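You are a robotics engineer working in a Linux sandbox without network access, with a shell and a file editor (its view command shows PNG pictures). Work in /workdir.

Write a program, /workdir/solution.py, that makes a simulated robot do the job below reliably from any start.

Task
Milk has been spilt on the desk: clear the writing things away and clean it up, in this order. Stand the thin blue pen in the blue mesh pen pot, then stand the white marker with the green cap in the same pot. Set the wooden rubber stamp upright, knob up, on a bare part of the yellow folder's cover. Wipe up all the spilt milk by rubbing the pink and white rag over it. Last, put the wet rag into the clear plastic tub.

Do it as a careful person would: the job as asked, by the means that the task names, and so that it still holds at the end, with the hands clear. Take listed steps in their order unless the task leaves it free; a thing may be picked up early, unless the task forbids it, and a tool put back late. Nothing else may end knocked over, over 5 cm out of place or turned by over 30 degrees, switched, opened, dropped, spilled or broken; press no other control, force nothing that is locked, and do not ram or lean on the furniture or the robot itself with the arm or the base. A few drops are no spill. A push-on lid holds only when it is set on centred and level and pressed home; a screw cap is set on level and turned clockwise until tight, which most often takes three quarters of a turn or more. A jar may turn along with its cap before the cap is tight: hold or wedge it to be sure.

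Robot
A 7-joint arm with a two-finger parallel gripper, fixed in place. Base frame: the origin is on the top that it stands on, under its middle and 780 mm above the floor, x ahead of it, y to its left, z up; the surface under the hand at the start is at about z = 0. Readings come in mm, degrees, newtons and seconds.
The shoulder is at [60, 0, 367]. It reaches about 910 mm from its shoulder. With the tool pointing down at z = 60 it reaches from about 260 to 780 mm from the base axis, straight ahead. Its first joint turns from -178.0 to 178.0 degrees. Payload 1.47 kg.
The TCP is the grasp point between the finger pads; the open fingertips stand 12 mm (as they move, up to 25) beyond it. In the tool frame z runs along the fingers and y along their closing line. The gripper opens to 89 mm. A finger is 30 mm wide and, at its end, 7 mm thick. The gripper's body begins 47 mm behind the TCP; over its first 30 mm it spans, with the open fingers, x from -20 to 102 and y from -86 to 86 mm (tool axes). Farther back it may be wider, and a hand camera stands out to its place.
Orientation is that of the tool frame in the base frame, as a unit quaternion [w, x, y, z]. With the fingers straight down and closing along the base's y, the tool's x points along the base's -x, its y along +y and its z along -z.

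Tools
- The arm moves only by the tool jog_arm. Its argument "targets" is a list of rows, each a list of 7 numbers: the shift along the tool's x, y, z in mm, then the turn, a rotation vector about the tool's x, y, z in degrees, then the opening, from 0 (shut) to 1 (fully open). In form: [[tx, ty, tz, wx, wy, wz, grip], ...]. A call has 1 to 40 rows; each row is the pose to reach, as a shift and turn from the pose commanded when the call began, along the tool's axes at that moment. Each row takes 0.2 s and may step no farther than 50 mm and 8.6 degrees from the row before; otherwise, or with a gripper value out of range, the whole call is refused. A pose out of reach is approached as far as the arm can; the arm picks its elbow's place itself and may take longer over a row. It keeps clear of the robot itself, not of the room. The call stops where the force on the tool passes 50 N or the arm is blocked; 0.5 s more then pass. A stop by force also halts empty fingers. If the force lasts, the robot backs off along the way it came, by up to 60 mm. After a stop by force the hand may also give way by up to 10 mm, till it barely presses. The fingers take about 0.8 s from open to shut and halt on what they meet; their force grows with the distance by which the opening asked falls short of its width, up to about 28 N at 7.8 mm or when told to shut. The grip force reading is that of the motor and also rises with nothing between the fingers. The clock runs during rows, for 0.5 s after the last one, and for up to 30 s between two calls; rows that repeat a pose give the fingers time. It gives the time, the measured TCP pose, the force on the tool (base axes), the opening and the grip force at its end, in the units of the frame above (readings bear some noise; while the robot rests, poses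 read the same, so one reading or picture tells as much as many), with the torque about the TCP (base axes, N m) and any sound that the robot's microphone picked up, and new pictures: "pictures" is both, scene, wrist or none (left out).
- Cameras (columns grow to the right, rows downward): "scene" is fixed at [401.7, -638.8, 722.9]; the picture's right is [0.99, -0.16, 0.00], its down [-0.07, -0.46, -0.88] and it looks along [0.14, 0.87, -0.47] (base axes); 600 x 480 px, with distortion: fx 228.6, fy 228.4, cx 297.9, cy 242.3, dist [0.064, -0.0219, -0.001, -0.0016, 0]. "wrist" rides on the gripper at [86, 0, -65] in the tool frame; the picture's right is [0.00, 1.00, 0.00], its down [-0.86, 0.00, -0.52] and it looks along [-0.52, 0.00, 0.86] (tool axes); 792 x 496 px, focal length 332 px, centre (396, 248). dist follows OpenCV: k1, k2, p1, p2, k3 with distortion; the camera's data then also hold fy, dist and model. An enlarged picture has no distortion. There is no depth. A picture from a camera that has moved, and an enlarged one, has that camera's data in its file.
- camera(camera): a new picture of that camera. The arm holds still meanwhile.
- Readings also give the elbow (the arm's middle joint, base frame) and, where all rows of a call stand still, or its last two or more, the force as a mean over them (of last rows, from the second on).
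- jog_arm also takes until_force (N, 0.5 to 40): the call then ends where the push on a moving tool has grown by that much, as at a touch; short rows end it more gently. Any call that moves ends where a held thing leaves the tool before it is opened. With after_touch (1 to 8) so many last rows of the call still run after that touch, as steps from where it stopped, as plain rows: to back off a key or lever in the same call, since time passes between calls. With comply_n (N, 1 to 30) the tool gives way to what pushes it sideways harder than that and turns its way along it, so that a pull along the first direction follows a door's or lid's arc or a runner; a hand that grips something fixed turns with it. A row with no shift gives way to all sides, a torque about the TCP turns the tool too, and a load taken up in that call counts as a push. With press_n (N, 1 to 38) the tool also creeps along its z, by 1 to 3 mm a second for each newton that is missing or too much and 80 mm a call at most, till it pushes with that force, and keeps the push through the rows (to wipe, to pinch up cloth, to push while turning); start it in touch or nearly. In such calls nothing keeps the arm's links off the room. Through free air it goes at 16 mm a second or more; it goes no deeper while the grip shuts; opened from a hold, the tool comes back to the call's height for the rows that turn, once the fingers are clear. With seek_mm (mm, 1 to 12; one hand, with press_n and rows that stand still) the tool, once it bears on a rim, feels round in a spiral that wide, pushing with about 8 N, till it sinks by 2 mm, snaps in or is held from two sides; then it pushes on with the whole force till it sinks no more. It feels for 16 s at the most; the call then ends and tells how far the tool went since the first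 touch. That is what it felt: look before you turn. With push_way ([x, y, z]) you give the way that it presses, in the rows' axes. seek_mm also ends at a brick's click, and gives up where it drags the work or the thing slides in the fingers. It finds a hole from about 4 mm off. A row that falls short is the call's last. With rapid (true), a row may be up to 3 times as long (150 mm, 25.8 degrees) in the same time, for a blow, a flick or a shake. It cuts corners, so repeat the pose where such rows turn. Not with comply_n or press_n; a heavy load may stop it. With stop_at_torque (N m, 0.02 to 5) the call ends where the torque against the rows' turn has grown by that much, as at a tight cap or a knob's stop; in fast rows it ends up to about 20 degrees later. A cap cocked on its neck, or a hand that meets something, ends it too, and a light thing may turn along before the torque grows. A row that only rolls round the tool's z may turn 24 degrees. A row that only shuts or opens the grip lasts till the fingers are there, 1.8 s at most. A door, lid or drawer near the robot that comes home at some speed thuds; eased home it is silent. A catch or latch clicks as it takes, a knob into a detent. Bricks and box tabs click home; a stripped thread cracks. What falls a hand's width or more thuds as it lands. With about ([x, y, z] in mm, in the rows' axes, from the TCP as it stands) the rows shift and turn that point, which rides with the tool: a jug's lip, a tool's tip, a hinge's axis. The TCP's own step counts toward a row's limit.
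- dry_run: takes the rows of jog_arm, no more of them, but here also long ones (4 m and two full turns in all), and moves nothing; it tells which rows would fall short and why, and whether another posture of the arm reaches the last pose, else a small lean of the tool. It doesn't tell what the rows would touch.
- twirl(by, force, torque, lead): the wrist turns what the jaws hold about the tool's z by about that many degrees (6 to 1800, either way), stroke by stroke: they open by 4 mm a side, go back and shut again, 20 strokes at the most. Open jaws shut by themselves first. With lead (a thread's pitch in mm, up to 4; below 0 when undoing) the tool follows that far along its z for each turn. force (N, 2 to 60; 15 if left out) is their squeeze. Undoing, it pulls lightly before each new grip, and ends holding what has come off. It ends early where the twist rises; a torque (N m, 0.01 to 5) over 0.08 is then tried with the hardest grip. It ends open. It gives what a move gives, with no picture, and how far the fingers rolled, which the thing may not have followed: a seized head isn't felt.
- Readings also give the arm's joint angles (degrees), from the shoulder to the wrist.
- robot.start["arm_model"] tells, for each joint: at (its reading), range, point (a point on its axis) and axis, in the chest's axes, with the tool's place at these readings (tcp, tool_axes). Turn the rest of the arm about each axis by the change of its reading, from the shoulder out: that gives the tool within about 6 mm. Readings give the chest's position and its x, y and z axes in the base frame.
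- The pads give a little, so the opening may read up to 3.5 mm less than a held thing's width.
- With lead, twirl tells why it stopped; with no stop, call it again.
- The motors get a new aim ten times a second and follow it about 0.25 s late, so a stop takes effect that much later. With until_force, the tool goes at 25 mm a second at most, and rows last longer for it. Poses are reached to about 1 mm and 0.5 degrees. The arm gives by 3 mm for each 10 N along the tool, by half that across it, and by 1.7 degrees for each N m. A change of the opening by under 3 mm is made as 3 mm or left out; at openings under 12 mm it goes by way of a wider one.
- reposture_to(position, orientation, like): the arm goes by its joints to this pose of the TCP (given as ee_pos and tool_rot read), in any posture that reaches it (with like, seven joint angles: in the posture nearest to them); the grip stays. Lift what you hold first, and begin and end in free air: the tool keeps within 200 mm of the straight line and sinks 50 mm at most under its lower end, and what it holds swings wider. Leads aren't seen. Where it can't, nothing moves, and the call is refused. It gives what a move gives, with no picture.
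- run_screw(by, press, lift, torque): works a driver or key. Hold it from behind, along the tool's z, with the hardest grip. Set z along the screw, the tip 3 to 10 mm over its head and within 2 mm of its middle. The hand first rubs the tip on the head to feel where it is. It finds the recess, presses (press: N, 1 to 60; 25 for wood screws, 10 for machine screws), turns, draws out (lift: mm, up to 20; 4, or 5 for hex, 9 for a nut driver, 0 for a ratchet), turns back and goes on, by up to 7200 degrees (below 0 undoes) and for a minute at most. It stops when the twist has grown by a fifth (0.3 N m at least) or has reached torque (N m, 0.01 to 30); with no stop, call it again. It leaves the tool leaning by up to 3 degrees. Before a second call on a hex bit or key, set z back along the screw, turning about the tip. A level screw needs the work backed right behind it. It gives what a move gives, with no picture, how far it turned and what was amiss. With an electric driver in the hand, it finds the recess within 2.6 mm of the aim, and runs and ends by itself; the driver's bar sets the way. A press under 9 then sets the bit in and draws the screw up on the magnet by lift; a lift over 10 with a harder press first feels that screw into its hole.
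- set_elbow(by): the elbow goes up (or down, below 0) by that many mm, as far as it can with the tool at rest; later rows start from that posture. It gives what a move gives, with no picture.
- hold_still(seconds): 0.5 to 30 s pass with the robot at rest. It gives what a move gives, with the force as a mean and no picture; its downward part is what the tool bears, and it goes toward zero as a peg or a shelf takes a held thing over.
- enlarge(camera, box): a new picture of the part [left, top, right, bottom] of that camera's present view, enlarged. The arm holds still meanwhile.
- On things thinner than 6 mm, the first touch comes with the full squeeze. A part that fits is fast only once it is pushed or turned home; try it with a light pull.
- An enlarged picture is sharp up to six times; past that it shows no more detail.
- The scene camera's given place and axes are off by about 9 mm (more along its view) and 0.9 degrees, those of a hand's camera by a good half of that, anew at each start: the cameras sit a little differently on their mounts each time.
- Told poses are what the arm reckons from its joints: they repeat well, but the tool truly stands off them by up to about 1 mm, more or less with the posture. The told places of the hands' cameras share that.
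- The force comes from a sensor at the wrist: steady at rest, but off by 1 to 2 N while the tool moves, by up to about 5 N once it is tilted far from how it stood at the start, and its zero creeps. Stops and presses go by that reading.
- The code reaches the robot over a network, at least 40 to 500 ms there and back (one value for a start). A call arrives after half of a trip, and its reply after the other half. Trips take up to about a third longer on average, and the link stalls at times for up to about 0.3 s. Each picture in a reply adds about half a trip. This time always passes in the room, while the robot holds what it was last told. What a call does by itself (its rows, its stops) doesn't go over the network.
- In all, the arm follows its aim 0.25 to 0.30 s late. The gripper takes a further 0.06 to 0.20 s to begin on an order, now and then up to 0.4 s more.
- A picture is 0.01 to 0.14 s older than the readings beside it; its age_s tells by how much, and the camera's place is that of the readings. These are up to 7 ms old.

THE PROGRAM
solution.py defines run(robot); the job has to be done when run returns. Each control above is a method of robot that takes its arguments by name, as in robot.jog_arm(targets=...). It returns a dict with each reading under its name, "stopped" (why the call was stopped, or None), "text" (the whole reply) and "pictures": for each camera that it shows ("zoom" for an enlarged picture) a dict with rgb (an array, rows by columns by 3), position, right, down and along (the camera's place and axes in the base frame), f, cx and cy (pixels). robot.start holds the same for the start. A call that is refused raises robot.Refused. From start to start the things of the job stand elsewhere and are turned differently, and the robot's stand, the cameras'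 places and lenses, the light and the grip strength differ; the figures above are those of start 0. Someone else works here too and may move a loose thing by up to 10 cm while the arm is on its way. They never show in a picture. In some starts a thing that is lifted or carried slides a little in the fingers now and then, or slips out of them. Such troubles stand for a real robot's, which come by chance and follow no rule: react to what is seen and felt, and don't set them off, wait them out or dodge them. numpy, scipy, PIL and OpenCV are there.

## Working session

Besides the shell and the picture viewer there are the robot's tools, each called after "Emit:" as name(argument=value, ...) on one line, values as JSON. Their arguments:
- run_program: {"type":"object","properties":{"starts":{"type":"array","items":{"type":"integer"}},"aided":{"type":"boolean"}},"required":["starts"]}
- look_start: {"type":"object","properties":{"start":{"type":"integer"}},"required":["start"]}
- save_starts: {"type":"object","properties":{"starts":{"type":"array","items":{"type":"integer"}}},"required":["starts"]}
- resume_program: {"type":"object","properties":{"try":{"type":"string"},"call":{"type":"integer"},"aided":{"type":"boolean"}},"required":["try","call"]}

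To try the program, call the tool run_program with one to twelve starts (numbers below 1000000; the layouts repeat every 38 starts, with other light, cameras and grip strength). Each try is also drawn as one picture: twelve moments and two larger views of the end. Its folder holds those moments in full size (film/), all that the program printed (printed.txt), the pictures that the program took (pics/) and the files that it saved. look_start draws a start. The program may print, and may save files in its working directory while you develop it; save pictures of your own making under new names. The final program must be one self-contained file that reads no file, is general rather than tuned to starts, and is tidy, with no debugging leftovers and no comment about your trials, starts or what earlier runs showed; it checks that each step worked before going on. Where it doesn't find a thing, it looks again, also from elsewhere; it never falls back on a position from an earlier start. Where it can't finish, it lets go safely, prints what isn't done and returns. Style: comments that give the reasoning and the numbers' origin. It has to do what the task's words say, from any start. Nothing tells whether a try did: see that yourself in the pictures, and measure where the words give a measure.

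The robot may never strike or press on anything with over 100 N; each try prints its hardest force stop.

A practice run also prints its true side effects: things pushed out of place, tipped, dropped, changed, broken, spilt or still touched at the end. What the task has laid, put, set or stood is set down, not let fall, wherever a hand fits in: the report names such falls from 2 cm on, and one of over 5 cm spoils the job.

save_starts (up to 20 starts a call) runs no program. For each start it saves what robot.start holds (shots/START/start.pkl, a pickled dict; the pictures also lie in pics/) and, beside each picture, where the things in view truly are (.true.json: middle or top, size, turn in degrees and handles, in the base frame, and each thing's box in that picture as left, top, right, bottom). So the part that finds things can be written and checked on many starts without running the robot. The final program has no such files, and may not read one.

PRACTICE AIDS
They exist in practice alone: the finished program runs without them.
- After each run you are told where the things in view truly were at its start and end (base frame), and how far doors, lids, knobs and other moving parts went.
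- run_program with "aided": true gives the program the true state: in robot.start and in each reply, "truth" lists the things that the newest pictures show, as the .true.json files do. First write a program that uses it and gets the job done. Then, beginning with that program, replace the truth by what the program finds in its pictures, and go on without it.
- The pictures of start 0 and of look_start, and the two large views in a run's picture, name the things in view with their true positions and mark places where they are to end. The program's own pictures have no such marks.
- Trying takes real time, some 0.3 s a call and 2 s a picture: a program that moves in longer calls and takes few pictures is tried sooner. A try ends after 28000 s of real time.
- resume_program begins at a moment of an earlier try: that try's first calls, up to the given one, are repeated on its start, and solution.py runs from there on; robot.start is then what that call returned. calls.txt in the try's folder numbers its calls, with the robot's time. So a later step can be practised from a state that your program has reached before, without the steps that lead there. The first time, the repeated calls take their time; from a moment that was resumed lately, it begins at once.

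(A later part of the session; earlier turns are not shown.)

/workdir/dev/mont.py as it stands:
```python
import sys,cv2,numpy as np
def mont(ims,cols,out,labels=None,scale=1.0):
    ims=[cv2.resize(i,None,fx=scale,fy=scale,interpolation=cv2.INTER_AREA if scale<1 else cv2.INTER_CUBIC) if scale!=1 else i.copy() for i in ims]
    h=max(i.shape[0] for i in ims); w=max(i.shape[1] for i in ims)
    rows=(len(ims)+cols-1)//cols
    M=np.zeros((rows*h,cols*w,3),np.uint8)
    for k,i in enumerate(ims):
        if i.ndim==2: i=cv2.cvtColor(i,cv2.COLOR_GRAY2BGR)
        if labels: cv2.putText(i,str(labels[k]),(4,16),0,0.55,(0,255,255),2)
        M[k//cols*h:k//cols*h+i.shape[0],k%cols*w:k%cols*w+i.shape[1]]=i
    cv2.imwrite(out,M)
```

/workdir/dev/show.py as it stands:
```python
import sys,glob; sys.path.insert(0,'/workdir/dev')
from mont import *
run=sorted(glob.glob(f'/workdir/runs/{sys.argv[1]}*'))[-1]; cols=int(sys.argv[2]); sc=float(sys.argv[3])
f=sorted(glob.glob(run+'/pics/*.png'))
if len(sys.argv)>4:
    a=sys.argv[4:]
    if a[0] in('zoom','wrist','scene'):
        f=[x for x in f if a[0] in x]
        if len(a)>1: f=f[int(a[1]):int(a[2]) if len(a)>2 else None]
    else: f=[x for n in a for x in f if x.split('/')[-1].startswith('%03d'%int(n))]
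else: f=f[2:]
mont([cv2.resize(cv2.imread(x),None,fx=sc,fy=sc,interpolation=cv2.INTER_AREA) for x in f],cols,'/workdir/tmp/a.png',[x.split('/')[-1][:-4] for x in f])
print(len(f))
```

```bash
cd /workdir && python dev/show.py 062_start5111 3 0.6 33 44 54 && cp tmp/a.png tmp/a1.png && python dev/show.py 062_start5105 3 0.6 43 48 54 && python -c "
import cv2,numpy as np
a,b=cv2.imread('tmp/a1.png'),cv2.imread('tmp/a.png'); w=min(a.shape[1],b.shape[1]); cv2.imwrite('tmp/a.png',np.vstack([a[:,:w],b[:,:w]]))"; sed -n 33,46p runs/062_start5111/calls.txt | tr '\n' ';'
```

```text
3
3
33 75.2 s dry_run;34 77.1 s jog_arm;35 77.6 s camera;36 78.3 s enlarge;37 81.3 s dry_run;38 87.6 s jog_arm;39 89.2 s jog_arm;40 91.0 s jog_arm;41 93.4 s reposture_to;42 93.9 s camera;43 95.9 s reposture_to;44 96.3 s camera;45 97.0 s enlarge;46 101.1 s reposture_to;
```

View /workdir/tmp/a.png

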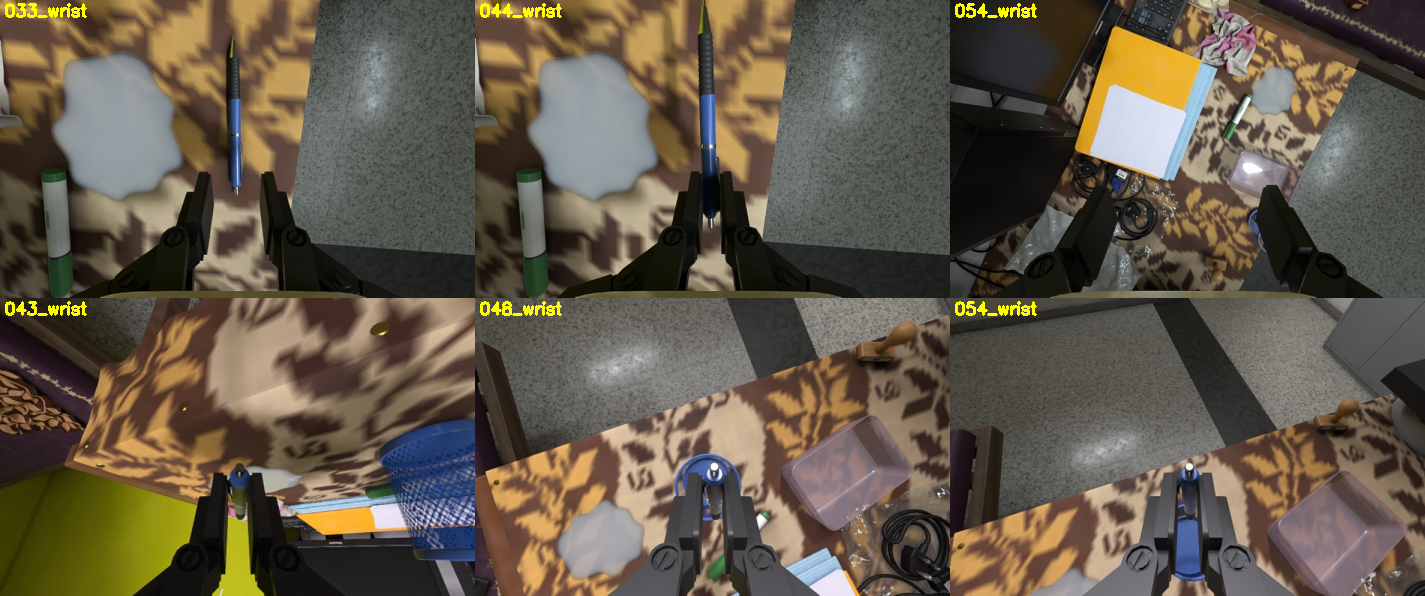

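```bash
cd /workdir; sed -n 1,32p solution.py; grep -nEi "start [0-9]|run [0-9]|trial|earlier run|debug|TODO|pickle|open\(|truth|imwrite|print\(" solution.py; diff bak/solution_v9.py solution.py | grep '^>' | cut -c3- | sed -n 1,200p
```

```text
"""Clears the writing things off a desk, wipes up spilt milk and puts the rag away.

Everything is found with the wrist camera, which is first calibrated on the pattern
of the desk cloth. Each grip and each put-down is picked from many candidate poses by
reach and by clearance, and each step is checked by eye or by touch before the next.
Units: mm, degrees and newtons, in the robot's base frame; the desk top is z = 0.
"""
import copy
import functools
import itertools
import math
from collections import namedtuple

import cv2
import numpy as np
from scipy import ndimage, optimize
from scipy.spatial.transform import Rotation


class Trouble(Exception):
    """An attempt went wrong in a way that a fresh look may mend."""


# ----------------------------------------------------------------------------------
# Vectors and solids. Functions take single values or arrays of them alike.
# ----------------------------------------------------------------------------------

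UP = np.array([0.0, 0.0, 1.0])
Pose = namedtuple("Pose", "pos rot")


def length(v):
2534:                print(f"Trying again: {trouble}")
2568:                print("Not done: " + "; ".join(words for words, _ in steps[number:]))
2570:    print("The job is done.")
        poses = self.waypoints(path, 20, 3.5)
    def straight_way(self, plan, rise, solids, routes):
        """A way on straight lines that takes the load to `rise` over a plan's pose, or None.
        It follows the first route that will do: up to its first corner, aslant if there is room,
        and turning on the way to the second. It is no higher than it must be to pass everything
        by 18 mm.
                return path
        return None


class ImaginedArm(Arm):
    """The arm as it will stand once it has lifted a thing by a plan; only to reckon with."""
    pose = joints = width = None

    def __init__(self, plan, rise, thing, grip):
        self.pose, self.joints = shifted(plan.pose, rise * UP), plan.joints
        self.width, self.load, self.limp = 2 * thing.radius, carried(grip, thing.spheres), False

    def allows(self, path):
        return True
def unlike(plan, others):
    """Whether a plan's posture differs from each of the others' by 25 degrees in some joint."""
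    return all(np.abs(plan.joints - other.joints).max() > 25 for other in others)


def first_carry(scene, arm, thing, options):
    """The first of the good plans that a thing can be carried to on straight lines, and the way.

    Failing that, it is the first plan and no way: the arm then has to swing there by its joints.
    """
    tried, solids = [], scene.solids(thing)
    for plan in options:
        if len(tried) < 6 and plan.cost < options[0].cost + 5 and unlike(plan, tried):
            tried.append(plan)
            routes = scene.routes(arm.pose.pos, plan.pose.pos)
            way = arm.straight_way(plan, thing.rise, solids, routes)
            if way:
                return plan, way
    return options[0], None


        """The plans in a new order, which counts it against them to block the fixed camera."""
        return sorted(options[:300], key=lambda plan: plan.cost + 4 * self.blocking(plan, rise))
DETOUR = 20.0      # the cost of laying a thing aside on its way


    def cost_after(self, thing, plan, opening, destination):
        """What it costs to put a thing down from a grip, and whether the arm has to swing.

        A swing is fast and high, and would fling a thing that slips: it counts as a poor grip.
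        From a tight spot the thing may first have to be laid aside. That detour costs more than
        the poorest hold (15), so it is only made where it has to be.
        """
        scene = self.scene
        grip = compose(invert(plan.pose), scene.poses[thing])
        for put_down, cost in ((destination, 0), (aside, DETOUR)):
            ends = plans(scene, put_down(scene, thing, grip, opening), thing.rise, plan.joints, 90)
            if ends:
                end, way = first_carry(scene, ImaginedArm(plan, HOVER, thing, grip), thing, ends)
                return cost + 0.5 * end.cost + (0 if way else 5), not way
        return np.inf, False

        scene, least, choice = self.scene, np.inf, None
            swung, others = [], []
            for plan in options:
                if plan.cost + narrowness > least or len(swung + others) == 12 \
                        or (len(others) >= 3 and least < DETOUR):
                if unlike(plan, swung):
                    cost, swings = self.cost_after(thing, plan, opening, destination)
                    (swung if swings else others).append(plan)
                    cost += plan.cost + narrowness
            plan, way = first_carry(scene, arm, thing, self.eyes.in_plain_view(options, thing.rise))
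            if way:
                arm.go(*way)
            elif not (arm.travel(plan.joints, scene.solids())
                      and arm.can_follow([plan.pose], scene.solids(), 0)):
```

```bash
cd /workdir && md5sum solution.py bak/solution_v10.py && wc -l solution.py && python dev/tidy.py 2>&1 | tail -5; ls -d runs/* 2>/dev/null | tail -3; ls
```

```text
8d4b38f24cf866e1fe0fe463f4d9dc19  solution.py
8d4b38f24cf866e1fe0fe463f4d9dc19  bak/solution_v10.py
2570 solution.py
unused arg rag_aside rag
unused arg rag_aside grip
unused arg allows path
2571 lines; Counter()
2522         """Tries a step until it has been seen to work; tells whether it did.
runs/062_start5109
runs/062_start5110
runs/062_start5111
__pycache__
bak
dev
pics
runs
shots
solution.py
src
start0
tmp
```

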